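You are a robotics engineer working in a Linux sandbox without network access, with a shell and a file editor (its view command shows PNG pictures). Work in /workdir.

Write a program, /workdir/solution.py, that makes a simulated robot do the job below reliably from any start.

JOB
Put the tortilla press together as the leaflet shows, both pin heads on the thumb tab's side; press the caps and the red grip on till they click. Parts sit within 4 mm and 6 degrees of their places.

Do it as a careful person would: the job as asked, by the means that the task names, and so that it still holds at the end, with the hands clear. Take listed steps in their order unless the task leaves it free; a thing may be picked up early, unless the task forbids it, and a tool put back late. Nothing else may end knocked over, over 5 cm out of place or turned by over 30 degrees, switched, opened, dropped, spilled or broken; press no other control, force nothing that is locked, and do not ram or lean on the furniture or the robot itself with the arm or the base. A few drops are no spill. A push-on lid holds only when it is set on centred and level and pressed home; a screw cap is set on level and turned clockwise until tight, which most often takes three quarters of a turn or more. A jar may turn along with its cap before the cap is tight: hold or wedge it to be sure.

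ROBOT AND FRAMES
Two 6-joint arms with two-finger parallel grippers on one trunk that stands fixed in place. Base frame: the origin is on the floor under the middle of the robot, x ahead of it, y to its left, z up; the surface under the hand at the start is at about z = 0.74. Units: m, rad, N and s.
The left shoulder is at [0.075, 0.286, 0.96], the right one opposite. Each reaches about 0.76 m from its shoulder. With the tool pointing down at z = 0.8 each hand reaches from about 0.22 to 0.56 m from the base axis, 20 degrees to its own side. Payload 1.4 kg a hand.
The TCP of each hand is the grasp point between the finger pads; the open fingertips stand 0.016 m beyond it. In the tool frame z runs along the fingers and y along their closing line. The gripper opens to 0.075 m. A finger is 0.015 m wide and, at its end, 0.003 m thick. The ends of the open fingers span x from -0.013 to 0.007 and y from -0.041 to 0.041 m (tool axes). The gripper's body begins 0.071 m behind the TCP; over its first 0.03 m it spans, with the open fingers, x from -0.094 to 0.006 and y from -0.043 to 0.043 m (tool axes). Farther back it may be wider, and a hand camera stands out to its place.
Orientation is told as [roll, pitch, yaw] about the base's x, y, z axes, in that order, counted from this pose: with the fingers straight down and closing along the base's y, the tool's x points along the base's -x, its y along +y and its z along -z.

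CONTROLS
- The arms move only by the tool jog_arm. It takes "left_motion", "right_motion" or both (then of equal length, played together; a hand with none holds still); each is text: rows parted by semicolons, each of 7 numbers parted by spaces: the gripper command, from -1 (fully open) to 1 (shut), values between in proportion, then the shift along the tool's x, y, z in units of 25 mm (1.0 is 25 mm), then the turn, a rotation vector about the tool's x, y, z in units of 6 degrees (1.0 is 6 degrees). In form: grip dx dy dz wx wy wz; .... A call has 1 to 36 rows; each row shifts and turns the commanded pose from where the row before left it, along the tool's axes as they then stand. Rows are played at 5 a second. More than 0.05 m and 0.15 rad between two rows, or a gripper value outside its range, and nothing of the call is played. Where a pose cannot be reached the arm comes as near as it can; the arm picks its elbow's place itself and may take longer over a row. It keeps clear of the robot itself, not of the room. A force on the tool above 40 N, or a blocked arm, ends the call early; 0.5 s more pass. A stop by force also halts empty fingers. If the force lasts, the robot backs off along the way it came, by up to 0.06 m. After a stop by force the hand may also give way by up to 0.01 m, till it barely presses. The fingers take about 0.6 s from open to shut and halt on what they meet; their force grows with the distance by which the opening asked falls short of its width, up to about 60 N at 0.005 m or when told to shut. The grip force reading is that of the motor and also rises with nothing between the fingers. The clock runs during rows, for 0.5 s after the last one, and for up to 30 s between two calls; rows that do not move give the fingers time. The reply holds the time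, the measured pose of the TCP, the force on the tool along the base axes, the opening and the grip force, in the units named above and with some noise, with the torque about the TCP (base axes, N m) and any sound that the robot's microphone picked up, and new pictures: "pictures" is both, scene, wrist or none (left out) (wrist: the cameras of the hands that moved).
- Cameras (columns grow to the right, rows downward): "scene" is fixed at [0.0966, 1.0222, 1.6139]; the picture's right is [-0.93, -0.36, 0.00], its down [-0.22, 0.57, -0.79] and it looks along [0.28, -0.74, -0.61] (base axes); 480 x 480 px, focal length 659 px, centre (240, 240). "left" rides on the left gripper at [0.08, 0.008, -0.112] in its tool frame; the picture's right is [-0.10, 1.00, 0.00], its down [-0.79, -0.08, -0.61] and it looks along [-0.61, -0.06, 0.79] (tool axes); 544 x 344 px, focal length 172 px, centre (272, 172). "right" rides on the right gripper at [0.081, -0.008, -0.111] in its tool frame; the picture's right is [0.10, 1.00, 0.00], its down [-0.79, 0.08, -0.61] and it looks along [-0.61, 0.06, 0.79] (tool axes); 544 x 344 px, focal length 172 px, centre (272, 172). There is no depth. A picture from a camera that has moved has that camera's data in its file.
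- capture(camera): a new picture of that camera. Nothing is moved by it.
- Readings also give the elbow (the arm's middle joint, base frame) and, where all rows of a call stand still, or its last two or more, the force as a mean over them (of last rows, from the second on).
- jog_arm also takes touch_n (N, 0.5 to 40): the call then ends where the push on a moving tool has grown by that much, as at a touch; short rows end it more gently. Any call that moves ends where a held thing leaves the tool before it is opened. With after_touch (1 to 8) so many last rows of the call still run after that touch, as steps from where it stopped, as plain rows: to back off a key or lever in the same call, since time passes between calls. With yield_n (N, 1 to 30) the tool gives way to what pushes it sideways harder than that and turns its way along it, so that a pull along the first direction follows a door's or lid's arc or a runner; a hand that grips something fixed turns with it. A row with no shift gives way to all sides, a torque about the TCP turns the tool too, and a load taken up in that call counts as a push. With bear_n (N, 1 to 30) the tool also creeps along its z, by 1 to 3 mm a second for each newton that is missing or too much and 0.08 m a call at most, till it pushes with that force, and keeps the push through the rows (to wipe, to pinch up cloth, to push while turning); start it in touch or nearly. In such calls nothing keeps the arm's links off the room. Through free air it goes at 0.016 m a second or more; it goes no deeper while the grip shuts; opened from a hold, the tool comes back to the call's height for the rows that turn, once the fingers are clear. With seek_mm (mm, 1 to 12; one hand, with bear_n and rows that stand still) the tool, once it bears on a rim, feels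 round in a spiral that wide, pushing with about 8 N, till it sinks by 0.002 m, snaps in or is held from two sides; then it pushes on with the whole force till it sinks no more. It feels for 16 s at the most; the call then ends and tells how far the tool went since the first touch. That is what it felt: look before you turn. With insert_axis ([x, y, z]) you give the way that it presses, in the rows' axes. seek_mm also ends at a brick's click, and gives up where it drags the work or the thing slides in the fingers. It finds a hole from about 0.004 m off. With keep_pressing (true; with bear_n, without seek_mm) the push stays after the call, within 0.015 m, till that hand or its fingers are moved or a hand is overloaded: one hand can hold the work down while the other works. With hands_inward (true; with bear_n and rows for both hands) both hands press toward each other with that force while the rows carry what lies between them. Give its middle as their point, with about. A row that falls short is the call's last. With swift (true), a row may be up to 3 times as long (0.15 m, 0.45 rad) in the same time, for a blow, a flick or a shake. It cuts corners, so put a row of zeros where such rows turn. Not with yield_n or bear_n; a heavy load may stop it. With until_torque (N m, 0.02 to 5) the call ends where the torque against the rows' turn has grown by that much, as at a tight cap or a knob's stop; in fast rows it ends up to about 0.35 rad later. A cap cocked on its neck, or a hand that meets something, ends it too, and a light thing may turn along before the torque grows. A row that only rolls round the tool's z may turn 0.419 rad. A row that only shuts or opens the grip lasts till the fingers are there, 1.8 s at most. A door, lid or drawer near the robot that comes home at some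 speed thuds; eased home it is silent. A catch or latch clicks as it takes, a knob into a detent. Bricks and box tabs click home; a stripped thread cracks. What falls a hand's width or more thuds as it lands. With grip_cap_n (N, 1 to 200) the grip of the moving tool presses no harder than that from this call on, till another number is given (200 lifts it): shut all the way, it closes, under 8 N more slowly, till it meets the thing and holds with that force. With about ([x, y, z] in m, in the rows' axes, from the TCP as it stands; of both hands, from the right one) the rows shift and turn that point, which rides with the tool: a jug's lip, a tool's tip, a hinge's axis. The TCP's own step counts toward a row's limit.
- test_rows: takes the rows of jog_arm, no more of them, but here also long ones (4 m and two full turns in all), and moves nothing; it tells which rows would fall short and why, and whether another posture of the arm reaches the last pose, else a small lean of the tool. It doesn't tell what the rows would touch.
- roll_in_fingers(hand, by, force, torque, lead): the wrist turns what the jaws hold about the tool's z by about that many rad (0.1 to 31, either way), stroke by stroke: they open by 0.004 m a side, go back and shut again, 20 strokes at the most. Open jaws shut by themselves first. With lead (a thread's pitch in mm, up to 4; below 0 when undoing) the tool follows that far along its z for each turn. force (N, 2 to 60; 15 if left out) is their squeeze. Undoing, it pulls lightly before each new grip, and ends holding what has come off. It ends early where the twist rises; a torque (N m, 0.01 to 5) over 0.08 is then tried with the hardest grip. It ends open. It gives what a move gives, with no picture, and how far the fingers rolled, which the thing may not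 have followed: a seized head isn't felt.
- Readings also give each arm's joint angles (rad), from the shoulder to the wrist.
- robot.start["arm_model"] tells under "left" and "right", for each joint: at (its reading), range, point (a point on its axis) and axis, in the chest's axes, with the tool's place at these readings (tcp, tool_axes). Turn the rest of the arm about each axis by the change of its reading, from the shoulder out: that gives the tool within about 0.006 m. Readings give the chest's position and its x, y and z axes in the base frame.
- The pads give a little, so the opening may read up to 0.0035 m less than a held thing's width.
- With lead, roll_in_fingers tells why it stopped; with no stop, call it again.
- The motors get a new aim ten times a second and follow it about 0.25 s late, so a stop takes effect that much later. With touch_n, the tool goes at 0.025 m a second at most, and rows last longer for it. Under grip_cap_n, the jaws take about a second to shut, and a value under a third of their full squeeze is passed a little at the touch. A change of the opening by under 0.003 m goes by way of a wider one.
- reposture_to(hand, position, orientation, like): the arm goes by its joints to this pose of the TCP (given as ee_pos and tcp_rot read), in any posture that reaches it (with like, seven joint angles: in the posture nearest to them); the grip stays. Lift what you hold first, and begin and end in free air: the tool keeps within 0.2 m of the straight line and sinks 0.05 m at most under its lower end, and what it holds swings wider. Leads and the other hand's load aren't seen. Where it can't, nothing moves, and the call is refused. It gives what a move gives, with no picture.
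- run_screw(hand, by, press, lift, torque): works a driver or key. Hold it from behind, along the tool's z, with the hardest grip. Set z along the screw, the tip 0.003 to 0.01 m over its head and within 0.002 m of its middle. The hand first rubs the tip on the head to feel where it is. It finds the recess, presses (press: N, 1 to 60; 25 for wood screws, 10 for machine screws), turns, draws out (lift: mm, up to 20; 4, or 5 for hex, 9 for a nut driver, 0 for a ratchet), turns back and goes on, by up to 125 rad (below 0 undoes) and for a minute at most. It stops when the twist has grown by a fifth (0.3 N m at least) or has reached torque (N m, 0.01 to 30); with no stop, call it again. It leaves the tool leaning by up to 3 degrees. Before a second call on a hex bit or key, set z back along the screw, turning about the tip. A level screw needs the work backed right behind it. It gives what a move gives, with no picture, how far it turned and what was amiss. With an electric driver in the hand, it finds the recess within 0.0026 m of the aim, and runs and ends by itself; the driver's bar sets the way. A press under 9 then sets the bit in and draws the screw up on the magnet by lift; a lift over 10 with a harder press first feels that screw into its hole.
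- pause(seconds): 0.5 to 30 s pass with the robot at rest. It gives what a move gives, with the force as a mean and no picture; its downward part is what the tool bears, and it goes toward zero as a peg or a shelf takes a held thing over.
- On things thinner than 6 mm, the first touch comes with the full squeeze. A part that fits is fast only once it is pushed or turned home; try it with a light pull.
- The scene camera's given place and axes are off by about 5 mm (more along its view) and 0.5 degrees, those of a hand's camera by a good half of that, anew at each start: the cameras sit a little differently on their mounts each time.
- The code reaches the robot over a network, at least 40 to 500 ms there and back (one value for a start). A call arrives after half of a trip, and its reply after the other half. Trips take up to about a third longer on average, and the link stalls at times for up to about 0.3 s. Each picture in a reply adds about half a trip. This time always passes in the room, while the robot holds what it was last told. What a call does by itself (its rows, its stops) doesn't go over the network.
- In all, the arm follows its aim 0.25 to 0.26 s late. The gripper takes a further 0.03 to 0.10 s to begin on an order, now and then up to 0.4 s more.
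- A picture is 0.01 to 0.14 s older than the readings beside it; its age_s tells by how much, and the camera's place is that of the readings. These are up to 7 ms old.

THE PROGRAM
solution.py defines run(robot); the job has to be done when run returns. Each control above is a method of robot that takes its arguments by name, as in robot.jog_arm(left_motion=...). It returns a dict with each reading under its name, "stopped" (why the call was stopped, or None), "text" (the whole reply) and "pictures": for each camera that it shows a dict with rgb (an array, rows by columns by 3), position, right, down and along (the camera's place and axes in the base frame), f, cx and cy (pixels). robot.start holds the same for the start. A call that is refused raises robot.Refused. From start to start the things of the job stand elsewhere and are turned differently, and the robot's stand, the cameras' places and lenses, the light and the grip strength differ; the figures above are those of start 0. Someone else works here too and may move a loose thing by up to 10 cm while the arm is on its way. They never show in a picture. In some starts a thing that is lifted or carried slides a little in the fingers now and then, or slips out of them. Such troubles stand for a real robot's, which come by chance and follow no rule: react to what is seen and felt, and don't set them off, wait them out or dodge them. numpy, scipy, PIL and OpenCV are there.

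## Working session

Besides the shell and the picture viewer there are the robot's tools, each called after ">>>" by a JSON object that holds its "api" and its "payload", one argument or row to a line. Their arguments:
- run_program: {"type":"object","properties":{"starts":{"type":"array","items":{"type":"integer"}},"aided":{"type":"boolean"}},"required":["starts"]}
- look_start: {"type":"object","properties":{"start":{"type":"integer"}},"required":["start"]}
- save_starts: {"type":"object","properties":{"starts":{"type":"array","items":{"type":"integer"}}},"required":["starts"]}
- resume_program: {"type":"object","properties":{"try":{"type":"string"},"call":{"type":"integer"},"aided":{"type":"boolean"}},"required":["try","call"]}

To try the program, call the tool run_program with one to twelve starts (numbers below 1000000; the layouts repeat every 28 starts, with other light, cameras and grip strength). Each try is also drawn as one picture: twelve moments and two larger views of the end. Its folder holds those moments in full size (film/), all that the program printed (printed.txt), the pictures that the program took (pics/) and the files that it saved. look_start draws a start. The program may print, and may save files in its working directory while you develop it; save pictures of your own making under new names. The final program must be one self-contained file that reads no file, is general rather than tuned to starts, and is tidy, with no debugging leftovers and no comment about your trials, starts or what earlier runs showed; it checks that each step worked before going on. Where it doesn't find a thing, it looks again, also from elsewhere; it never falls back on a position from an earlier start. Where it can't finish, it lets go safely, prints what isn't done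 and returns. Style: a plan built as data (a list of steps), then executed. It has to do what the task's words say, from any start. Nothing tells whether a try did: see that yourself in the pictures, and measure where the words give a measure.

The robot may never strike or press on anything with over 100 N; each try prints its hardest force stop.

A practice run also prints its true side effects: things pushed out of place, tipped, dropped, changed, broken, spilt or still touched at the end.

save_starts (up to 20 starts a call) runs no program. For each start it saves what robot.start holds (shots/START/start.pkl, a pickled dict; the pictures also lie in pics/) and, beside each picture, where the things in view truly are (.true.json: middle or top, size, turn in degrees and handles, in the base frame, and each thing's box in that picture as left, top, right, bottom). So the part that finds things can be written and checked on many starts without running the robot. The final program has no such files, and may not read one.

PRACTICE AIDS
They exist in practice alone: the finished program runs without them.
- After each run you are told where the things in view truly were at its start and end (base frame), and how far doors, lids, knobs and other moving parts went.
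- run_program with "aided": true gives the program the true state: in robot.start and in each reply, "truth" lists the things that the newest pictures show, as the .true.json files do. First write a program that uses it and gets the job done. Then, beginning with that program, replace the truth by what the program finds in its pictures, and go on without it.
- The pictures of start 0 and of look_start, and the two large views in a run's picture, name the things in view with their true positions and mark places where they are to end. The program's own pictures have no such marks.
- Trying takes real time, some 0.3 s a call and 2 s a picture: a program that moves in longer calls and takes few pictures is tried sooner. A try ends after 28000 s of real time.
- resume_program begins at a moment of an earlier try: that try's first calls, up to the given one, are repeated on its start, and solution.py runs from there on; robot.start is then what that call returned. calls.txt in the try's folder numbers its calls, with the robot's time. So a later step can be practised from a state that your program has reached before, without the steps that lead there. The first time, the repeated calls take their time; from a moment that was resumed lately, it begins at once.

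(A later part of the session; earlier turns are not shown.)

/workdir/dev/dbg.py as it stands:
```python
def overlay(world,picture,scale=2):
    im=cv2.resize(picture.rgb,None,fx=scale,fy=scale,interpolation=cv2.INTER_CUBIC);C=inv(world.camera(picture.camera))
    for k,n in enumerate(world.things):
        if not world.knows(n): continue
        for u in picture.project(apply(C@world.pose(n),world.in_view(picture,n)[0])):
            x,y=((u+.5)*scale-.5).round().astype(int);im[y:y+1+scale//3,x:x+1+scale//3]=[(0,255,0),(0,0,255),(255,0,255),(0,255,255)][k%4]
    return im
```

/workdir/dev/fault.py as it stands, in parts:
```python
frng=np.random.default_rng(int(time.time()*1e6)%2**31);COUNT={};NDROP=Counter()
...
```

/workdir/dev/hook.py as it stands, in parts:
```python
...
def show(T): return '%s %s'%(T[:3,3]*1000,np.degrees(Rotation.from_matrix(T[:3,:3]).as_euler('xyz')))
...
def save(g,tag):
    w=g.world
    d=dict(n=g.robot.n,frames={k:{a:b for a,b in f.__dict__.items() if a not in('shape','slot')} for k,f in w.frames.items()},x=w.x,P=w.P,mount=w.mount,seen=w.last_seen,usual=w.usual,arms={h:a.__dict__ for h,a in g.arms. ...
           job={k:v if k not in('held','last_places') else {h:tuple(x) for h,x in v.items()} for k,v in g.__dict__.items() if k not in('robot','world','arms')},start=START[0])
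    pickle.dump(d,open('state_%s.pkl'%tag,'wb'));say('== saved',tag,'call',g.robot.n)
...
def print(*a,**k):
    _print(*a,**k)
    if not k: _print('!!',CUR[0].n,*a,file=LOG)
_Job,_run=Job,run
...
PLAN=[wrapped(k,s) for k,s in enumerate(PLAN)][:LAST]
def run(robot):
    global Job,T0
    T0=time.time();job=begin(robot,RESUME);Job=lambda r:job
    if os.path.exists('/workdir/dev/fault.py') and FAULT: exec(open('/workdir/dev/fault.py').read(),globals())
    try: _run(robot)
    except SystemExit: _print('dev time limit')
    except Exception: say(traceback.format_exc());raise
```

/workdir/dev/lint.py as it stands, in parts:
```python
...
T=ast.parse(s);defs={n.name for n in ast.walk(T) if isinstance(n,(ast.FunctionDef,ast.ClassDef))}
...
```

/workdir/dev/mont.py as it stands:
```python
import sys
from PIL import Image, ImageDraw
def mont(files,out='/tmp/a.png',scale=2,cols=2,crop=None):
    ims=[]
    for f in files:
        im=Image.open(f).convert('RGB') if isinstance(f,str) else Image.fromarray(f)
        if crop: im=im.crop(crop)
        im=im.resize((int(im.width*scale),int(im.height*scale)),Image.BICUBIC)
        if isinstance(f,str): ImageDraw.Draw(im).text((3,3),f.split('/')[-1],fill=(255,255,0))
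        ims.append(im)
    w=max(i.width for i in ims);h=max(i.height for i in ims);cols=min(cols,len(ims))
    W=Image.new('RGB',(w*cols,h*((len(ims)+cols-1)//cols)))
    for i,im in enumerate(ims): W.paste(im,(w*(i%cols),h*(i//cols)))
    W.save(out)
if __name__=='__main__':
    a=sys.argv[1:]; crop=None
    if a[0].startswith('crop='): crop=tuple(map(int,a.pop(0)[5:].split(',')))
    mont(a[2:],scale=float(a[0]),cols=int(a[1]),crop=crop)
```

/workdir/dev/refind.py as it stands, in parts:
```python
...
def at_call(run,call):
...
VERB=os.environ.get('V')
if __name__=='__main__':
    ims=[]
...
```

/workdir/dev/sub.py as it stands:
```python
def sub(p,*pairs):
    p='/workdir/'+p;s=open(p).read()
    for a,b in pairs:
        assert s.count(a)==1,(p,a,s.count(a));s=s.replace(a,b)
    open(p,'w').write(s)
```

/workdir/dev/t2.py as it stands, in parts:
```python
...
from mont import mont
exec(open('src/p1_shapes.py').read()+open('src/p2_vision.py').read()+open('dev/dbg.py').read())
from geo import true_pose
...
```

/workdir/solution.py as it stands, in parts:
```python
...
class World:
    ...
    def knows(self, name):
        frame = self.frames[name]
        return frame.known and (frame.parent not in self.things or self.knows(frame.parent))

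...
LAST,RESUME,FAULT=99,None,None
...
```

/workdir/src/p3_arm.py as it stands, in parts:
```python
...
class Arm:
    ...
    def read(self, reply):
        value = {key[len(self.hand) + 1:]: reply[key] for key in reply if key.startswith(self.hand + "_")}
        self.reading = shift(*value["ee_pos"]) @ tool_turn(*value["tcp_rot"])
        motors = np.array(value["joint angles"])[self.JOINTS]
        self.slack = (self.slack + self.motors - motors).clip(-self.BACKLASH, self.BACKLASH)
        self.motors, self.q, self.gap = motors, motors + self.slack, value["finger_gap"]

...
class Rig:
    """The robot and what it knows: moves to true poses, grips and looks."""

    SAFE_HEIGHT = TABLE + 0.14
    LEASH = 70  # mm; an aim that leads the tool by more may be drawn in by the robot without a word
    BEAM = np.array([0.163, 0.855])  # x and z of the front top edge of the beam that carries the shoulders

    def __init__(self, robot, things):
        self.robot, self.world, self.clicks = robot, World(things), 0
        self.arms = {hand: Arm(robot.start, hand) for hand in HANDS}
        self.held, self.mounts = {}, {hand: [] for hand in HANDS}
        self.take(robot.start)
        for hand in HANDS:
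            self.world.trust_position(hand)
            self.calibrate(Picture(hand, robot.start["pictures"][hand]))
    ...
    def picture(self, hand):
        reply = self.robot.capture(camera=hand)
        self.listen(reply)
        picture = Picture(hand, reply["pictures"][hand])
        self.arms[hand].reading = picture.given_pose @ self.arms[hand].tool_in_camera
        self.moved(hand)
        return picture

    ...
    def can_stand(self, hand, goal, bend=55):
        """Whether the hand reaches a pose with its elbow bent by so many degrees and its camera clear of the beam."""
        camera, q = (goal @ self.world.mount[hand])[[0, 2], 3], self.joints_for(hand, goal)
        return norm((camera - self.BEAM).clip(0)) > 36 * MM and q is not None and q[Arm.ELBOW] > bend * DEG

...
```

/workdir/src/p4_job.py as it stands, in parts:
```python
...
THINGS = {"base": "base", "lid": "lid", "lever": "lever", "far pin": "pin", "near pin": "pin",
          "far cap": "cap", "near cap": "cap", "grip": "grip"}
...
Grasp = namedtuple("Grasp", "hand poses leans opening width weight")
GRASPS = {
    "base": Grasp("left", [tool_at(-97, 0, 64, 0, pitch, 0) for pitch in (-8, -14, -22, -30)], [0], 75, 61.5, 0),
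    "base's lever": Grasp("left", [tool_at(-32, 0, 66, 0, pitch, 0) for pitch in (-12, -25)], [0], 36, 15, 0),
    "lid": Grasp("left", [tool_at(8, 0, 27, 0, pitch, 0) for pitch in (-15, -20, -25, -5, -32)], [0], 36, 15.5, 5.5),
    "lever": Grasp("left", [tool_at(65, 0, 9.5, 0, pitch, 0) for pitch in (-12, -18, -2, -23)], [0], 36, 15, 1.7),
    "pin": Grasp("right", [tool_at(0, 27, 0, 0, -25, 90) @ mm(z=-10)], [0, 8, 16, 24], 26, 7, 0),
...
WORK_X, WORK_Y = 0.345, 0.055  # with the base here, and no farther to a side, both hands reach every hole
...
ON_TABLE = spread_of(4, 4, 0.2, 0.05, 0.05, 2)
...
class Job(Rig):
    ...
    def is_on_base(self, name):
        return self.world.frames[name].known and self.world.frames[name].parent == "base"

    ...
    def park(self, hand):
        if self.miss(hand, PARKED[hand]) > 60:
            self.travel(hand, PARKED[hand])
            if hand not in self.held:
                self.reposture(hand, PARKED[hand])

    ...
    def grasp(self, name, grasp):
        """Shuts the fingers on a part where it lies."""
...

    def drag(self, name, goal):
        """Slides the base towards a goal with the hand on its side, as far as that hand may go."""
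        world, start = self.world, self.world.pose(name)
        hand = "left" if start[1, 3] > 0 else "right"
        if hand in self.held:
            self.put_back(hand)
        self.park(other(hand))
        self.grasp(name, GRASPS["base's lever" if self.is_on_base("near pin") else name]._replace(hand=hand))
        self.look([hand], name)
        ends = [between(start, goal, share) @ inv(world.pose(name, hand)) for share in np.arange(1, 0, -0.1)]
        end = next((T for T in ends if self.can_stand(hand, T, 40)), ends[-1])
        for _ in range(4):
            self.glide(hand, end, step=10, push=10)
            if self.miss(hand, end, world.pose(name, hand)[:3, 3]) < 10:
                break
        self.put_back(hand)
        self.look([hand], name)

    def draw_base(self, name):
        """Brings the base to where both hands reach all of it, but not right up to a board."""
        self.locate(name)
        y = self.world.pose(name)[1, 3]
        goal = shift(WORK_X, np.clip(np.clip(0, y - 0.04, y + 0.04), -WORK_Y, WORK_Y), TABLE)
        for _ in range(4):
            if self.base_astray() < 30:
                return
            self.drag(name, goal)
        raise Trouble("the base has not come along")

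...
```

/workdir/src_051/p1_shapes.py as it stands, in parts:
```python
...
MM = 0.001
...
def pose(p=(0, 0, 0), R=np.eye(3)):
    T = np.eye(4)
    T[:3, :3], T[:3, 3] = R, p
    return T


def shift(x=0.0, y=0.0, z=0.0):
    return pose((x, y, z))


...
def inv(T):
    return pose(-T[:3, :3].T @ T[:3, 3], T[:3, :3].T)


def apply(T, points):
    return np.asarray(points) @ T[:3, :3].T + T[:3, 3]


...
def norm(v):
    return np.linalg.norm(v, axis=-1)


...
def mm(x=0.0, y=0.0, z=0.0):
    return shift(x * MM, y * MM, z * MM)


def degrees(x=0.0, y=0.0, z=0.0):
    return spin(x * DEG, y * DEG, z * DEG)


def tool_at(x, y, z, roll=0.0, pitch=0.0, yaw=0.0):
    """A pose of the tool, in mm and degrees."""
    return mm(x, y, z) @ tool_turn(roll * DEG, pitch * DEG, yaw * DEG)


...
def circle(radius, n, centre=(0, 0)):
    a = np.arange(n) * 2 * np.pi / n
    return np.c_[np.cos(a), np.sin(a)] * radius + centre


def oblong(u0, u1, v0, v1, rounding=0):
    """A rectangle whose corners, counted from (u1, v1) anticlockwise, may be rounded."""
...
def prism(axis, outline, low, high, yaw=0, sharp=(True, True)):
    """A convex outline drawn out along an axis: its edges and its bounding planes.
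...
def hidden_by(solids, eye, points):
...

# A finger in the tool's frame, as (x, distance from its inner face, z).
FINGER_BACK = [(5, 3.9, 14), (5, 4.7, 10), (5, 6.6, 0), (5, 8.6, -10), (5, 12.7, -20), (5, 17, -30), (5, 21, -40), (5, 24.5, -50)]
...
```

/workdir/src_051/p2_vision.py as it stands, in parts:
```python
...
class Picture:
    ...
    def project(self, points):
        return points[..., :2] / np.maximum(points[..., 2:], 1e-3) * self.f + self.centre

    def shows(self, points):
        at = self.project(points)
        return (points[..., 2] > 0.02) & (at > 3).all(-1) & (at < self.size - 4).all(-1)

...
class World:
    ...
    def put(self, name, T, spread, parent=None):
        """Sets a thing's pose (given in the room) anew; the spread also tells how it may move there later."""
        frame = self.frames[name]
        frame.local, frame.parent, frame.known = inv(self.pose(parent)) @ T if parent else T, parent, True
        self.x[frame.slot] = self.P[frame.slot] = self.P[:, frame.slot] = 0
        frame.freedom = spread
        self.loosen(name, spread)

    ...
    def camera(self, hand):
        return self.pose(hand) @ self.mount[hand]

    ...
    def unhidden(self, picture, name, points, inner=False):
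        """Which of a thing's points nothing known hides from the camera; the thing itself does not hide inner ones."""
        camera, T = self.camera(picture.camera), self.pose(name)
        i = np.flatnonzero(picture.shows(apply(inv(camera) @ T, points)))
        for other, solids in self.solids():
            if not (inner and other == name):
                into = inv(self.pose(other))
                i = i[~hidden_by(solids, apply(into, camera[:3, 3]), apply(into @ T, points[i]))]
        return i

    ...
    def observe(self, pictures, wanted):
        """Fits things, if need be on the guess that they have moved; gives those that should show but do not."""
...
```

```bash
cd /workdir && python3 dev/mont.py 1 2 runs/054_start11224/ov/0056_right.jpg runs/054_start11224/ov/0058_right.jpg runs/054_start11224/ov/0060_right.jpg runs/054_start11224/ov/0065_right.jpg; sed -n 1,45p runs/054_start11224/dev.txt | grep 'base' | cut -c1-120
```

```text
   5 find l0.0/0.0 base False [612.3 131.5 740. ] [  0.    0.  -27.5] x6
   6 find r1.8/0.3 base True [501.3 -97.3 740. ] [ 0.  -0.   0.1] x22
===== 1 draw the base within reach
> drag base
> grasp base
   13 look r3.1/0.3 base 0.67 [503.6 -95.4 740. ] [ 0.  -0.   0.2] x2
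   15 look r1.4/0.1 base 0.68 [503.9 -95.1 740. ] [ 0.  -0.   0.3] x1
   19 look r0.4/0.1 base 0.68 [503.9 -95.1 740. ] [ 0.  -0.   0.3] x1
   21 look r1.0/0.2 base 0.73 [504. -95. 740.] [ 0.  -0.   0.3] x1
   24 look r0.0/0.0 base 0.68 H[-86.4  -0.8  78.1] [ 179.9   -8.2 -179.7] x2
> release base
```

View /tmp/a.png

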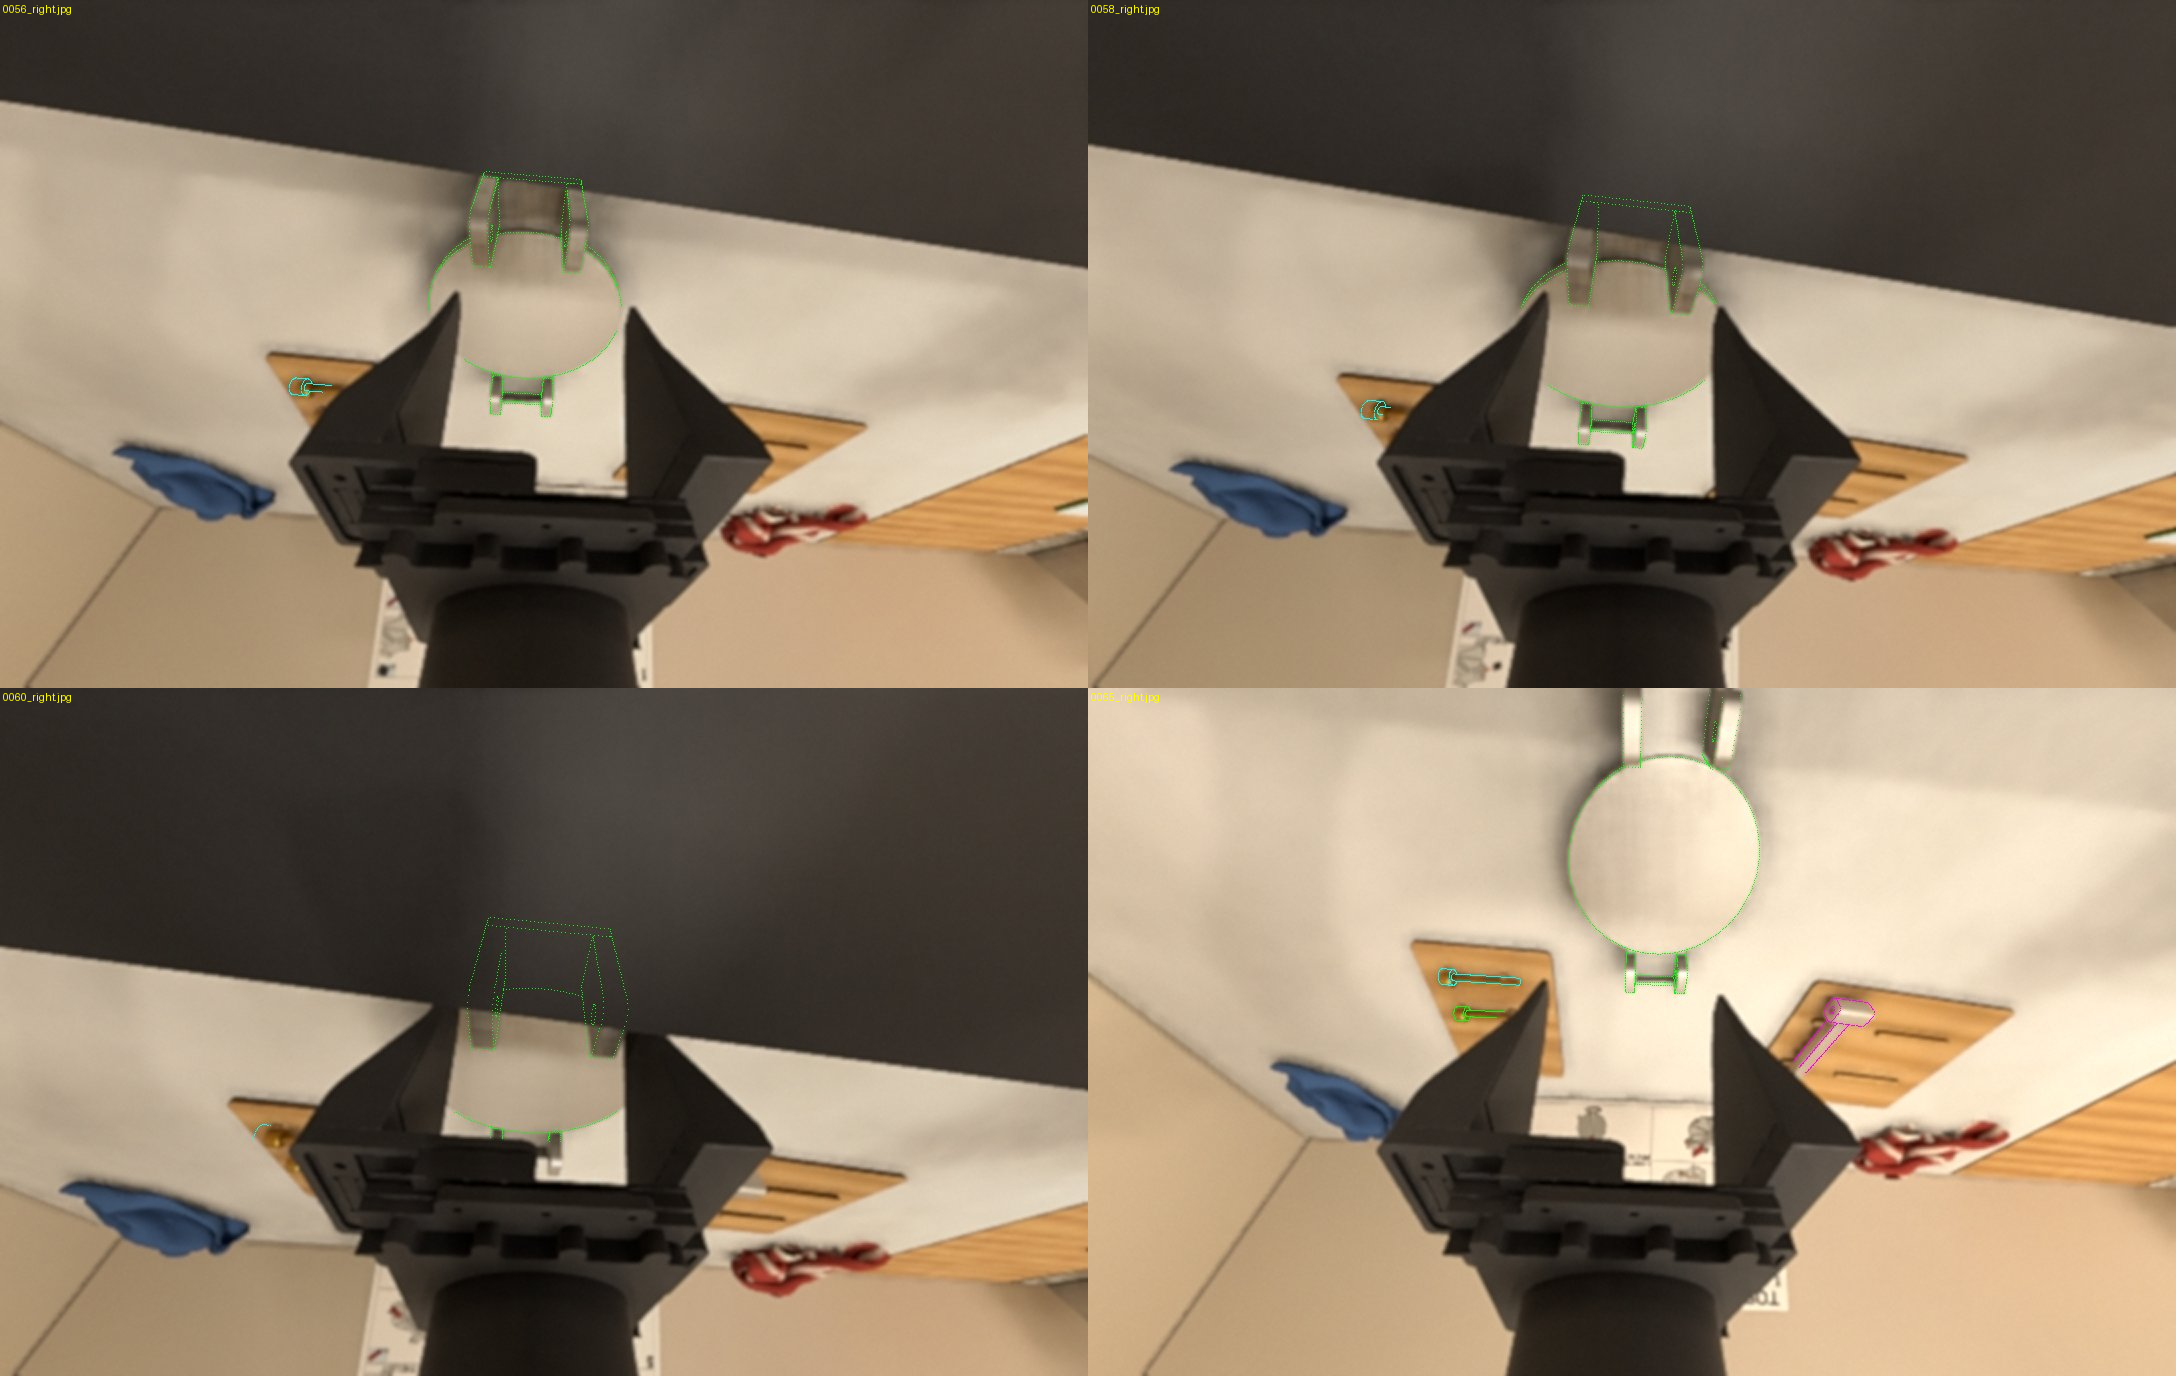

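```bash
cd /workdir && python3 - <<'E'
exec(open('dev/sub.py').read())
sub('src/p1_shapes.py',
('''# A finger in the tool's frame''','''# The beam that carries the shoulders: x and z of its front top edge, and a solid that covers it with a little to spare.
BEAM_EDGE = np.array([163, 855])
BEAM = prism("y", oblong(0, BEAM_EDGE[0] + 7, 795, BEAM_EDGE[1] + 7), -400, 400)[1]

# A finger in the tool's frame'''))
sub('src/p2_vision.py',
('''        i = np.flatnonzero(picture.shows(apply(inv(camera) @ T, points)))
''','''        i = np.flatnonzero(picture.shows(apply(inv(camera) @ T, points)) & ~hidden_by(BEAM, camera[:3, 3], apply(T, points)))
'''))
sub('src/p3_arm.py',
('''    BEAM = np.array([0.163, 0.855])  # x and z of the front top edge of the beam that carries the shoulders
''',''),
('norm((camera - self.BEAM).clip(0))','norm((camera - BEAM_EDGE * MM).clip(0))'))
E
cat > /tmp/t.py <<'E'
import sys
src=open('/workdir/dev/refind.py').read().split("if __name__")[0];exec(src)
ims=[]
for call in (56,58,60):
    g,p,last=at_call('054_start11224',call);w=g.world
    w.put('base',mm(320.9,-125,740)@degrees(z=5.3),ON_TABLE)
    print(call,w.observe([p],['base']),w.usual.get(('right','base')),show(w.pose('base')))
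    im=overlay(w,p);k=im.shape[1]/544
    for x,z in((163,855),(170,862)):
        pts=p.project(apply(inv(w.camera('right')),np.array([(x,y,z) for y in range(-300,0,4)])*MM))*k
        for u,v in pts: cv2.circle(im,(int(u),int(v)),2,(255,0,0) if x==163 else (0,128,255),-1)
    f='/tmp/b%d.png'%call;Image.fromarray(im).save(f);ims.append(f)
E
OMP_NUM_THREADS=1 python3 /tmp/t.py && python3 dev/mont.py 0.5 3 /tmp/b56.png /tmp/b58.png /tmp/b60.png
```

```text
56 [] 0.7371055710030806 [ 320.6 -126.3  740. ] [-0.  -0.   6.1]
58 [] 0.7566232163405946 [ 320.5 -126.5  740. ] [-0.   0.   5.9]
60 [] 0.803390816170391 [ 319.6 -126.4  740. ] [-0.  -0.   5.8]
```

View /tmp/a.png

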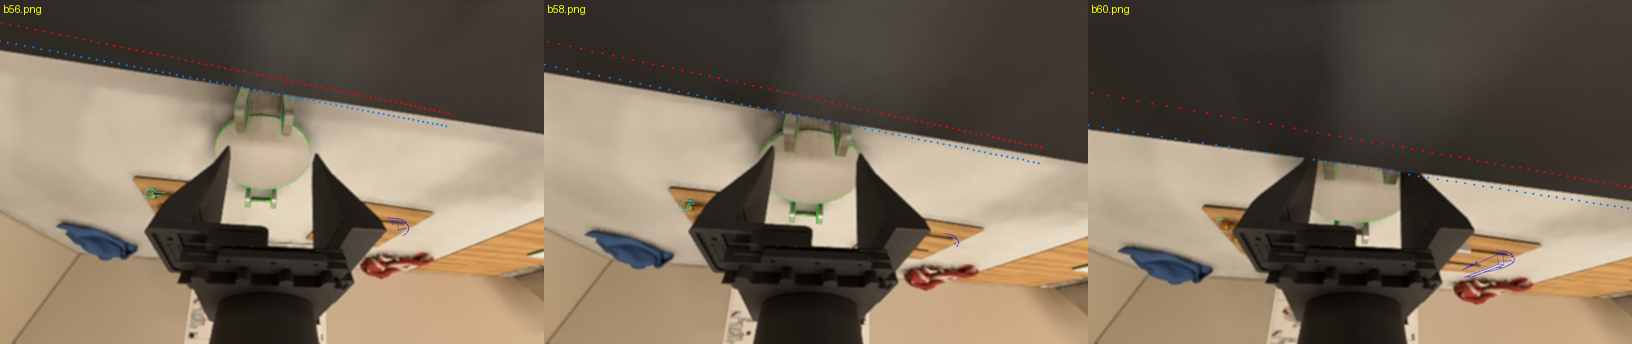

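```bash
cd /workdir && python3 - <<'E'
exec(open('dev/sub.py').read())
sub('src/p1_shapes.py',('BEAM_EDGE[0] + 7, 795, BEAM_EDGE[1] + 7)','BEAM_EDGE[0] + 12, 795, BEAM_EDGE[1] + 8)'))
sub('src/p4_job.py',
('''    "base": Grasp("left", [tool_at(-97, 0, 64, 0, pitch, 0) for pitch in (-8, -14, -22, -30)], [0], 75, 61.5, 0),
''','''    "base": Grasp("left", [tool_at(-97, 0, 64, 0, pitch, 0) for pitch in (-8, -14, -22, -30)], [0], 75, 61.5, 0),
    "base's low fork": Grasp("left", [tool_at(98, 0, 38, 0, -10, 0)], [0], 75, 61.5, 0),
'''),
('''    def drag(self, name, goal):
''','''    def handle_of_base(self):
        """The tall fork, unless a pin is in it or it stands so near that the beam hides it from a hand's camera."""
        if self.is_on_base("near pin"):
            return GRASPS["base's lever"]
        too_near = self.world.pose("base")[0, 3] < WORK_X - 0.02
        return GRASPS["base's low fork" if too_near and not self.is_on_base("far pin") else "base"]

    def drag(self, name, goal):
'''),
('''        self.grasp(name, GRASPS["base's lever" if self.is_on_base("near pin") else name]._replace(hand=hand))
''','''        self.grasp(name, self.handle_of_base()._replace(hand=hand))
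'''),
('''        y = self.world.pose(name)[1, 3]
        goal =''','''        y = self.taken_from.get(name, self.world.pose(name))[1, 3]
        goal ='''))
s=open('dev/fault.py').read()
s+='''
if 'move' in FAULT:
    PLAN[:]=[s for s in PLAN if s.name in('survey','base','lid')];MOVED=[];_seat=PLAN[2].action
    def seat(job,name):
        w=job.world
        if not MOVED:
            MOVED.append(1);old=w.pose('base');pts=np.vstack([apply(w.pose(n),w.frames[n].shape.points[::9]) for n in THINGS if n!='base' and w.knows(n)])
            for _ in range(3000):
                a=frng.uniform(0,2*np.pi);r=frng.uniform(.07,.1);T=shift(*old[:3,3]+[r*np.cos(a),r*np.sin(a),0])@degrees(z=frng.uniform(-15,15))
                own=apply(T,w.frames['base'].shape.points[::9])
                if .285<T[0,3]<.34 and norm(own[:,None,:2]-pts[:,:2]).min()>.06: break
            print('FAULT move to',show(T));_h=_Job.handle_of_base
            _Job.handle_of_base=lambda s:GRASPS["base's low fork"]
            try:
                for k in range(2):
                    if norm((w.pose('base')-T)[:2,3])>.015: job.drag('base',T)
            finally: _Job.handle_of_base=_h
            job.park('left');job.park('right');print('FAULT moved',show(w.pose('base')));w.put('base',old,ON_TABLE)
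        _seat(job,name)
    PLAN[2]=PLAN[2]._replace(action=seat)
'''
open('dev/fault.py','w').write(s)
E
python3 dev/lint.py; for a in "24" "11 0.02 5"; do OMP_NUM_THREADS=1 python3 dev/mock.py $a | tail -2; done; python3 dev/build.py 99 - move; grep -n "^def show" solution.py dev/dbg.py dev/hook.py
```

```text
1839 lines; longest 139
The press is put together.
596 calls 6 s
The press is put together.
930 calls 9 s
solution.py:1849:def show(T): return '%s %s'%(T[:3,3]*1000,np.degrees(Rotation.from_matrix(T[:3,:3]).as_euler('xyz')))
dev/hook.py:8:def show(T): return '%s %s'%(T[:3,3]*1000,np.degrees(Rotation.from_matrix(T[:3,:3]).as_euler('xyz')))
```

>>> {"api": "run_program", "payload": {
  "starts": [11224,2800,2803,2804,2811,2812,2814,2817,2819,2822]
}}

```text
start 11224: the program ran to its end; ended at 258 s after 183 calls; force stops 0; side effects: none; picture: runs/055_start11224/film.png
truly, at the start (base frame, m): press base middle [0.496, -0.096, 0.775], turned -92.0 degrees; press lid middle [0.554, 0.224, 0.769], turned -94.0 degrees; press lever middle [0.535, 0.102, 0.767], turned -94.0 degrees; brass pin middle [0.45, -0.309, 0.757], turned -180.0 degrees; brass pin middle [0.505, -0.309, 0.757], turned -180.0 degrees; lever grip middle [0.612, -0.305, 0.759], turned -180.0 degrees; pin cap middle [0.559, -0.262, 0.757], turned 180.0 degrees; pin cap middle [0.559, -0.322, 0.757], turned 180.0 degrees; lid board middle [0.542, 0.187, 0.748], turned -94.0 degrees
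truly, at the end (base frame, m): press base middle [0.322, -0.062, 0.775], turned -89.0 degrees; press lid middle [0.337, -0.066, 0.773], turned -89.0 degrees; press lever middle [0.535, 0.102, 0.767], turned -94.0 degrees; brass pin middle [0.45, -0.309, 0.757], turned -180.0 degrees; brass pin middle [0.505, -0.309, 0.757], turned -180.0 degrees; lever grip middle [0.612, -0.305, 0.759], turned -180.0 degrees; pin cap middle [0.559, -0.262, 0.757], turned 180.0 degrees; pin cap middle [0.559, -0.322, 0.757], turned 180.0 degrees; pin board middle [0.525, -0.305, 0.746], turned -90.0 degrees; tortilla press leaflet middle [0.79, -0.079, 0.873], turned -87.0 degrees; lid board middle [0.542, 0.187, 0.748], turned -94.0 degrees
0:7/30s 1:26/59s FAULT move to [ 286.2 -118.2  740. ] [0.  0.  5.8]
FAULT moved [ 285.7 -121.6  740. ] [-0.   0.   6.2]
lay the lid into the low fork: the base does not show where it was
1:19/164s 2:82/272s The press is put together.

start 2800: the program ran to its end; ended at 197 s after 142 calls; force stops 0; side effects: none; picture: runs/055_start2800/film.png
truly, at the start (base frame, m): press base middle [0.528, -0.013, 0.775], turned -88.0 degrees; press lid middle [0.519, 0.335, 0.769], turned -81.0 degrees; press lever middle [0.529, 0.212, 0.767], turned -81.0 degrees; brass pin middle [0.442, -0.211, 0.757], turned -179.0 degrees; brass pin middle [0.497, -0.21, 0.757], turned -179.0 degrees; lever grip middle [0.604, -0.204, 0.759], turned -179.0 degrees; pin cap middle [0.55, -0.161, 0.757], turned -179.0 degrees; pin cap middle [0.552, -0.221, 0.757], turned -179.0 degrees; lid board middle [0.516, 0.297, 0.748], turned -81.0 degrees; pin board middle [0.517, -0.205, 0.746], turned -89.0 degrees
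truly, at the end (base frame, m): press base middle [0.332, -0.004, 0.775], turned -89.0 degrees; press lid middle [0.346, -0.008, 0.773], turned -89.0 degrees; press lever middle [0.529, 0.213, 0.767], turned -81.0 degrees; brass pin middle [0.442, -0.211, 0.757], turned -179.0 degrees; brass pin middle [0.497, -0.21, 0.757], turned -179.0 degrees; lever grip middle [0.604, -0.204, 0.759], turned -179.0 degrees; pin cap middle [0.55, -0.161, 0.757], turned -179.0 degrees; pin cap middle [0.552, -0.221, 0.757], turned -179.0 degrees; pin board middle [0.517, -0.205, 0.746], turned -89.0 degrees; tortilla press leaflet middle [0.782, -0.041, 0.873], turned -91.0 degrees; lid board middle [0.516, 0.297, 0.748], turned -81.0 degrees
0:7/29s 1:27/68s FAULT move to [302.2 -53.6 740. ] [0.  0.  2.8]
lay the lid into the low fork: the base does not show where it was
1:19/110s 2:75/204s The press is put together.

start 2803: the program ran to its end; ended at 374 s after 179 calls; force stops 0; side effects: none; picture: runs/055_start2803/film.png
truly, at the start (base frame, m): press base middle [0.543, 0.086, 0.775], turned -93.0 degrees; press lid middle [0.528, 0.446, 0.769], turned -84.0 degrees; press lever middle [0.53, 0.324, 0.767], turned -84.0 degrees; brass pin middle [0.45, -0.109, 0.757], turned -180.0 degrees; brass pin middle [0.505, -0.109, 0.757], turned -180.0 degrees; lever grip middle [0.612, -0.105, 0.759], turned -180.0 degrees; pin cap middle [0.559, -0.062, 0.757], turned 180.0 degrees; pin cap middle [0.559, -0.122, 0.757], turned 180.0 degrees; pin board middle [0.525, -0.105, 0.746], turned -90.0 degrees
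truly, at the end (base frame, m): press base middle [0.344, 0.051, 0.775], turned -93.0 degrees; press lid middle [0.357, 0.048, 0.773], turned -93.0 degrees; press lever middle [0.53, 0.324, 0.767], turned -84.0 degrees; brass pin middle [0.45, -0.109, 0.757], turned -180.0 degrees; brass pin middle [0.505, -0.109, 0.757], turned -180.0 degrees; lever grip middle [0.612, -0.105, 0.759], turned -180.0 degrees; pin cap middle [0.559, -0.062, 0.757], turned 180.0 degrees; pin cap middle [0.559, -0.122, 0.757], turned 180.0 degrees; pin board middle [0.525, -0.105, 0.746], turned -90.0 degrees; tortilla press leaflet middle [0.784, 0.107, 0.873], turned -89.0 degrees; lid board middle [0.522, 0.408, 0.748], turned -84.0 degrees; blue napkin middle [0.771, -0.397, 0.756], its own corners [[0.82, -0.381, 0.741], [0.792, -0.309, 0.757], [0.704, -0.471, 0.743], [0.81, -0.478, 0.742]], 29% lying open
0:7/30s 1:24/74s FAULT move to [289.1  76.7 740. ] [ 0.   0.  12.2]
FAULT moved [290.4  76.2 740. ] [ 0.  -0.  12.7]
lay the lid into the low fork: the base does not show where it was
1:24/206s 2:65/323s The press is put together.

start 2804: the program ran to its end; ended at 291 s after 178 calls; force stops 0; side effects: none; picture: runs/055_start2804/film.png
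truly, at the start (base frame, m): press base middle [0.538, 0.056, 0.775], turned -78.0 degrees; press lid middle [0.549, 0.381, 0.769], turned -96.0 degrees; press lever middle [0.525, 0.261, 0.767], turned -96.0 degrees; brass pin middle [0.436, -0.165, 0.757], turned -178.0 degrees; brass pin middle [0.491, -0.163, 0.757], turned -178.0 degrees; lever grip middle [0.598, -0.155, 0.759], turned -178.0 degrees; pin cap middle [0.544, -0.114, 0.757], turned -178.0 degrees; pin cap middle [0.546, -0.174, 0.757], turned -178.0 degrees; lid board middle [0.535, 0.345, 0.748], turned -96.0 degrees
truly, at the end (base frame, m): press base middle [0.352, 0.076, 0.775], turned -95.0 degrees; press lid middle [0.366, 0.071, 0.773], turned -95.0 degrees; press lever middle [0.525, 0.261, 0.767], turned -96.0 degrees; brass pin middle [0.436, -0.165, 0.757], turned -178.0 degrees; brass pin middle [0.491, -0.163, 0.757], turned -178.0 degrees; lever grip middle [0.598, -0.155, 0.759], turned -178.0 degrees; pin cap middle [0.544, -0.114, 0.757], turned -178.0 degrees; pin cap middle [0.546, -0.174, 0.757], turned -178.0 degrees; pin board middle [0.511, -0.158, 0.746], turned -88.0 degrees; lid board middle [0.535, 0.345, 0.748], turned -96.0 degrees; tortilla press leaflet middle [0.805, 0.045, 0.873], turned -92.0 degrees
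0:7/28s draw the base within reach: the base does not show where it was
1:29/84s FAULT move to [309.4 136.1 740. ] [  0.    0.  -14.6]
FAULT moved [314.5 135.1 740. ] [  0.   -0.  -15.2]
lay the lid into the low fork: the base has been moved
1:29/176s 2:67/283s The press is put together.

start 2811: the program ran to its end; ended at 300 s after 188 calls; force stops 0; side effects: none; picture: runs/055_start2811/film.png
truly, at the start (base frame, m): press base middle [0.535, 0.124, 0.775], turned -99.0 degrees; press lid middle [0.536, 0.43, 0.769], turned -92.0 degrees; press lever middle [0.522, 0.308, 0.767], turned -92.0 degrees; brass pin middle [0.45, -0.109, 0.757], turned -180.0 degrees; brass pin middle [0.505, -0.109, 0.757], turned -180.0 degrees; lever grip middle [0.612, -0.105, 0.759], turned -180.0 degrees; pin cap middle [0.559, -0.062, 0.757], turned 180.0 degrees; pin cap middle [0.559, -0.122, 0.757], turned 180.0 degrees; pin board middle [0.525, -0.105, 0.746], turned -90.0 degrees; lid board middle [0.526, 0.393, 0.748], turned -92.0 degrees
truly, at the end (base frame, m): press base middle [0.335, 0.069, 0.775], turned -93.0 degrees; press lid middle [0.349, 0.066, 0.773], turned -93.0 degrees; press lever middle [0.523, 0.308, 0.767], turned -92.0 degrees; brass pin middle [0.45, -0.109, 0.757], turned -180.0 degrees; brass pin middle [0.505, -0.109, 0.757], turned -180.0 degrees; lever grip middle [0.612, -0.105, 0.759], turned -180.0 degrees; pin cap middle [0.559, -0.122, 0.757], turned 180.0 degrees; pin board middle [0.525, -0.105, 0.746], turned -90.0 degrees; lid board middle [0.526, 0.393, 0.748], turned -92.0 degrees; tortilla press leaflet middle [0.803, 0.166, 0.873], turned -92.0 degrees; blue napkin middle [0.771,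 -0.397, 0.756], its own corners [[0.82, -0.381, 0.741], [0.792, -0.309, 0.757], [0.704, -0.471, 0.743], [0.81, -0.478, 0.742]], 29% lying open
0:7/21s 1:22/47s FAULT move to [285.1 117.  740. ] [  0.    0.  -10.1]
FAULT moved [293.1 114.8 740. ] [  0.   -0.  -10.7]
lay the lid into the low fork: the base does not show where it was
1:28/162s 2:86/292s The press is put together.

start 2812: the program ran to its end; ended at 291 s after 160 calls; force stops 0; side effects: none; picture: runs/055_start2812/film.png
truly, at the start (base frame, m): press base middle [0.522, -0.031, 0.775], turned -103.0 degrees; press lid middle [0.536, 0.276, 0.769], turned -91.0 degrees; press lever middle [0.525, 0.154, 0.767], turned -91.0 degrees; brass pin middle [0.45, -0.259, 0.757], turned -180.0 degrees; brass pin middle [0.505, -0.259, 0.757], turned -180.0 degrees; lever grip middle [0.612, -0.255, 0.759], turned -180.0 degrees; pin cap middle [0.559, -0.212, 0.757], turned 180.0 degrees; pin cap middle [0.559, -0.272, 0.757], turned 180.0 degrees; lid board middle [0.526, 0.239, 0.748], turned -91.0 degrees
truly, at the end (base frame, m): press base middle [0.36, -0.004, 0.775], turned -90.0 degrees; press lid middle [0.373, -0.007, 0.773], turned -90.0 degrees; press lever middle [0.525, 0.154, 0.767], turned -91.0 degrees; brass pin middle [0.45, -0.259, 0.757], turned -180.0 degrees; brass pin middle [0.505, -0.259, 0.757], turned -180.0 degrees; lever grip middle [0.612, -0.255, 0.759], turned -180.0 degrees; pin cap middle [0.559, -0.212, 0.757], turned 180.0 degrees; pin cap middle [0.559, -0.272, 0.757], turned 180.0 degrees; pin board middle [0.525, -0.255, 0.746], turned -90.0 degrees; tortilla press leaflet middle [0.788, -0.068, 0.873], turned -95.0 degrees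; lid board middle [0.526, 0.239, 0.748], turned -91.0 degrees
0:7/25s 1:29/62s FAULT move to [304.5 -79.8 740. ] [0.  0.  6.9]
FAULT moved [308.9 -79.2 740. ] [-0.  -0.   7.2]
lay the lid into the low fork: the base does not show where it was
1:20/183s 2:61/282s The press is put together.

start 2814: the program ran to its end; ended at 219 s after 153 calls; force stops 0; side effects: none; picture: runs/055_start2814/film.png
truly, at the start (base frame, m): press base middle [0.517, 0.017, 0.775], turned -92.0 degrees; press lid middle [0.549, 0.317, 0.769], turned -91.0 degrees; press lever middle [0.537, 0.195, 0.767], turned -91.0 degrees; brass pin middle [0.45, -0.209, 0.757], turned -180.0 degrees; brass pin middle [0.505, -0.209, 0.757], turned -180.0 degrees; lever grip middle [0.612, -0.205, 0.759], turned -180.0 degrees; pin cap middle [0.559, -0.162, 0.757], turned 180.0 degrees; pin cap middle [0.559, -0.222, 0.757], turned 180.0 degrees; lid board middle [0.539, 0.28, 0.748], turned -91.0 degrees; pin board middle [0.525, -0.205, 0.746], turned -90.0 degrees
truly, at the end (base frame, m): press base middle [0.342, -0.003, 0.775], turned -88.0 degrees; press lid middle [0.356, -0.005, 0.773], turned -88.0 degrees; press lever middle [0.537, 0.195, 0.767], turned -91.0 degrees; brass pin middle [0.45, -0.209, 0.757], turned -180.0 degrees; brass pin middle [0.505, -0.209, 0.757], turned -180.0 degrees; lever grip middle [0.612, -0.205, 0.759], turned -180.0 degrees; pin cap middle [0.559, -0.162, 0.757], turned 180.0 degrees; pin cap middle [0.559, -0.222, 0.757], turned 180.0 degrees; pin board middle [0.525, -0.205, 0.746], turned -90.0 degrees; lid board middle [0.539, 0.28, 0.748], turned -91.0 degrees; tortilla press leaflet middle [0.814,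 0.044, 0.873], turned -90.0 degrees
0:7/18s 1:22/44s FAULT move to [298.8 -53.7 740. ] [0.  0.  1.4]
FAULT moved [304.4 -50.6 740. ] [ 0.  -0.   3.1]
lay the lid into the low fork: the base does not show where it was
1:20/146s 2:55/217s The press is put together.

start 2817: the program ran to its end; ended at 305 s after 177 calls; force stops 0; side effects: none; picture: runs/055_start2817/film.png
truly, at the start (base frame, m): press base middle [0.528, 0.101, 0.775], turned -109.0 degrees; press lid middle [0.532, 0.425, 0.769], turned -90.0 degrees; press lever middle [0.522, 0.303, 0.767], turned -90.0 degrees; brass pin middle [0.45, -0.109, 0.757], turned -180.0 degrees; brass pin middle [0.505, -0.109, 0.757], turned -180.0 degrees; lever grip middle [0.612, -0.105, 0.759], turned -180.0 degrees; pin cap middle [0.559, -0.062, 0.757], turned 180.0 degrees; pin cap middle [0.559, -0.122, 0.757], turned 180.0 degrees; lid board middle [0.522, 0.388, 0.748], turned -90.0 degrees; pin board middle [0.525, -0.105, 0.746], turned -90.0 degrees
truly, at the end (base frame, m): press base middle [0.334, 0.047, 0.775], turned -88.0 degrees; press lid middle [0.348, 0.045, 0.773], turned -88.0 degrees; press lever middle [0.522, 0.303, 0.767], turned -90.0 degrees; brass pin middle [0.45, -0.109, 0.757], turned -180.0 degrees; brass pin middle [0.505, -0.109, 0.757], turned -180.0 degrees; lever grip middle [0.612, -0.105, 0.759], turned -180.0 degrees; pin cap middle [0.559, -0.062, 0.757], turned 180.0 degrees; pin cap middle [0.559, -0.122, 0.757], turned 180.0 degrees; pin board middle [0.525, -0.105, 0.746], turned -90.0 degrees; tortilla press leaflet middle [0.796, 0.138, 0.873], turned -86.0 degrees; lid board middle [0.522, 0.388, 0.748], turned -90.0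 degrees; blue napkin middle [0.771, -0.397, 0.756], its own corners [[0.82, -0.381, 0.741], [0.792, -0.309, 0.757], [0.704, -0.471, 0.743], [0.81, -0.478, 0.742]], 29% lying open
0:7/30s 1:21/58s FAULT move to [285.5   9.9 740. ] [ 0.   0.  -1.9]
FAULT moved [292.2   6.6 740. ] [ 0.  -0.  -0.5]
lay the lid into the low fork: the base does not show where it was
1:25/179s 2:72/294s The press is put together.

start 2819: the program ran to its end; ended at 307 s after 202 calls; force stops 0; side effects: none; picture: runs/055_start2819/film.png
truly, at the start (base frame, m): press base middle [0.546, 0.072, 0.775], turned -91.0 degrees; press lid middle [0.535, 0.386, 0.769], turned -91.0 degrees; press lever middle [0.522, 0.264, 0.767], turned -91.0 degrees; brass pin middle [0.45, -0.159, 0.757], turned -180.0 degrees; brass pin middle [0.505, -0.159, 0.757], turned -180.0 degrees; lever grip middle [0.612, -0.155, 0.759], turned -180.0 degrees; pin cap middle [0.559, -0.112, 0.757], turned 180.0 degrees; pin cap middle [0.559, -0.172, 0.757], turned 180.0 degrees; lid board middle [0.525, 0.349, 0.748], turned -91.0 degrees; pin board middle [0.525, -0.155, 0.746], turned -90.0 degrees
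truly, at the end (base frame, m): press base middle [0.344, 0.045, 0.775], turned -91.0 degrees; press lid middle [0.358, 0.042, 0.773], turned -91.0 degrees; press lever middle [0.522, 0.264, 0.767], turned -91.0 degrees; brass pin middle [0.45, -0.159, 0.757], turned -180.0 degrees; brass pin middle [0.505, -0.159, 0.757], turned -180.0 degrees; lever grip middle [0.612, -0.155, 0.759], turned -180.0 degrees; pin cap middle [0.559, -0.112, 0.757], turned 180.0 degrees; pin cap middle [0.559, -0.172, 0.757], turned 180.0 degrees; pin board middle [0.525, -0.155, 0.746], turned -90.0 degrees; tortilla press leaflet middle [0.793, 0.022, 0.873], turned -85.0 degrees; lid board middle [0.525, 0.349, 0.748], turned -91.0 degrees
0:7/21s 1:22/55s FAULT move to [311.7 118.6 740. ] [ 0.   0.  13.2]
FAULT moved [315.6 117.1 740. ] [ 0.   0.  13.1]
lay the lid into the low fork: the base does not show where it was
1:26/154s 2:104/304s The press is put together.

start 2822: the program ran to its end; ended at 268 s after 177 calls; force stops 0; side effects: none; picture: runs/055_start2822/film.png
truly, at the start (base frame, m): press base middle [0.537, -0.044, 0.775], turned -90.0 degrees; press lid middle [0.548, 0.23, 0.769], turned -91.0 degrees; press lever middle [0.536, 0.108, 0.767], turned -91.0 degrees; brass pin middle [0.45, -0.309, 0.757], turned -180.0 degrees; brass pin middle [0.505, -0.309, 0.757], turned -180.0 degrees; lever grip middle [0.612, -0.305, 0.759], turned -180.0 degrees; pin cap middle [0.559, -0.262, 0.757], turned 180.0 degrees; pin cap middle [0.559, -0.322, 0.757], turned 180.0 degrees; lid board middle [0.538, 0.193, 0.748], turned -91.0 degrees; pin board middle [0.525, -0.305, 0.746], turned -90.0 degrees
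truly, at the end (base frame, m): press base middle [0.342, -0.079, 0.775], turned -80.0 degrees; press lid middle [0.356, -0.08, 0.773], turned -80.0 degrees; press lever middle [0.536, 0.108, 0.767], turned -91.0 degrees; brass pin middle [0.45, -0.309, 0.757], turned -180.0 degrees; brass pin middle [0.505, -0.309, 0.757], turned -180.0 degrees; lever grip middle [0.612, -0.305, 0.759], turned -180.0 degrees; pin cap middle [0.559, -0.262, 0.757], turned 180.0 degrees; pin cap middle [0.559, -0.322, 0.757], turned 180.0 degrees; pin board middle [0.525, -0.305, 0.746], turned -90.0 degrees; tortilla press leaflet middle [0.787, -0.029, 0.873], turned -94.0 degrees; lid board middle [0.538, 0.193, 0.748], turned -91.0 degrees
0:7/23s 1:24/58s FAULT move to [332.4 -74.8 740. ] [0.  0.  9.3]
FAULT moved [334.1 -75.6 740. ] [ 0.  -0.   9.1]
lay the lid into the low fork: the other arm is in the left arm's way
lay the lid into the low fork: the lid's hole is not in line with the fork's
2:25/251s The press is put together.
```

```bash
cd /workdir; awk '/FAULT move to/{f=1} f{print; n++} n>24{exit}' runs/055_start2800/dev.txt | cut -c1-150 | grep -v '^> withdraw'; grep -B7 -A6 "other arm is" runs/055_start2822/dev.txt | cut -c1-170; grep -h 'jog_ [lr].*F\[' runs/055_*/dev.txt | sed 's/.*F\[//;s/\].*//' | awk -F, '{f=sqrt($1*$1+$2*$2+$3*$3); if(f>m)m=f} END{print "max force",m}'
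```

```text
!! 34 FAULT move to [302.2 -53.6 740. ] [0.  0.  2.8]
> drag base
35 jog_ r p[ 301.2 -428.9  933.8] gap 75.0 F[3.2, -1.0, 1.5]
36 repo r p[ 300.9 -428.7  933.3] gap 75.0 F[-1.0, 1.1, 0.8]
37 jog_ r p[ 301.2 -428.6  933.2] gap 75.0 F[-0.5, 0.5, 0.8]
> grasp base
38 jog_ l p[454.6  -1.5 848.8] gap 74.9 F[-3.5, 3.8, 0.1]
39 jog_ l p[455.2  -2.2 848.6] gap 74.9 F[-4.4, 2.2, 0.0]
   40 look l0.0/0.0 base 0.09 [353.5   2.  740. ] [ 0.   0.  -0.1] x3
!! 40 lay the lid into the low fork: the base does not show where it was
> recover
41 jog_ l p[443.9   7.4 878.1] gap 74.9 F[6.1, -4.6, 0.5]
42 jog_ r p[ 301.1 -428.6  933. ] gap 75.0 F[-0.2, 0.3, 0.3]
43 jog_ l p[324.7  49.5 918.4] gap 74.9 F[3.8, -3.6, 1.4]
44 jog_ l p[324.7  49.4 918.4] gap 74.9 F[3.8, -2.9, 1.3]
> search base
   45 look l3.2/0.1 base 0.83 [291.1 -22.4 739.8] [ 0.  -0.  -0.2] x3
46 jog_ l p[301.3 426.2 931.2] gap 74.9 F[2.0, 1.1, 1.0]
47 repo l p[301.3 426.3 930.7] gap 74.9 F[0.2, -1.4, 0.1]
48 jog_ l p[301.3 426.3 930.7] gap 74.9 F[0.0, -1.2, 0.1]
===== 1 draw the base within reach
> drag base
> grasp base
72 jog_ l p[540.  234.1 834.3] gap 15.7 F[-0.2, 1.5, -7.6]
   73 look l0.0/0.0 lid 0.62 H[16.3  0.4 25.5] [-179.9  -15.6  179.9] x2
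74 jog_ r p[ 302.7 -431.8  932.8] gap 0.1 F[-0.4, -0.3, 0.9]
75 jog_ r p[ 495.3 -136.   820.9] gap 0.1 F[0.5, -0.1, 2.5]
   76 look r6.7/1.1 base 0.93 [339.7 -63.6 740. ] [ 0.  -0.   6.8] x3
> enter_fork lid
77 jog_ l p[404.6 -11.8 876.3] gap 15.7 F[7.8, -4.7, -5.1] left hand out of reach, approached as far as the arm can: row 20 (row 20: the arm would meet the other arm; sho
!! 77 lay the lid into the low fork: the other arm is in the left arm's way
> recover
78 jog_ r p[ 497.4 -170.3  817.5] gap 0.1 F[6.0, 2.6, -0.8]
> withdraw left
79 jog_ l p[398.4 -18.4 876. ] gap 15.7 F[4.6, -4.1, -5.2]
80 repo l p[398.3 -17.  874.7] gap 15.7 F[0.5, -0.6, -3.1]
81 jog_ l p[398.2 -16.3 873.8] gap 15.7 F[-0.2, -1.0, -2.8]
max force 17.6887
```

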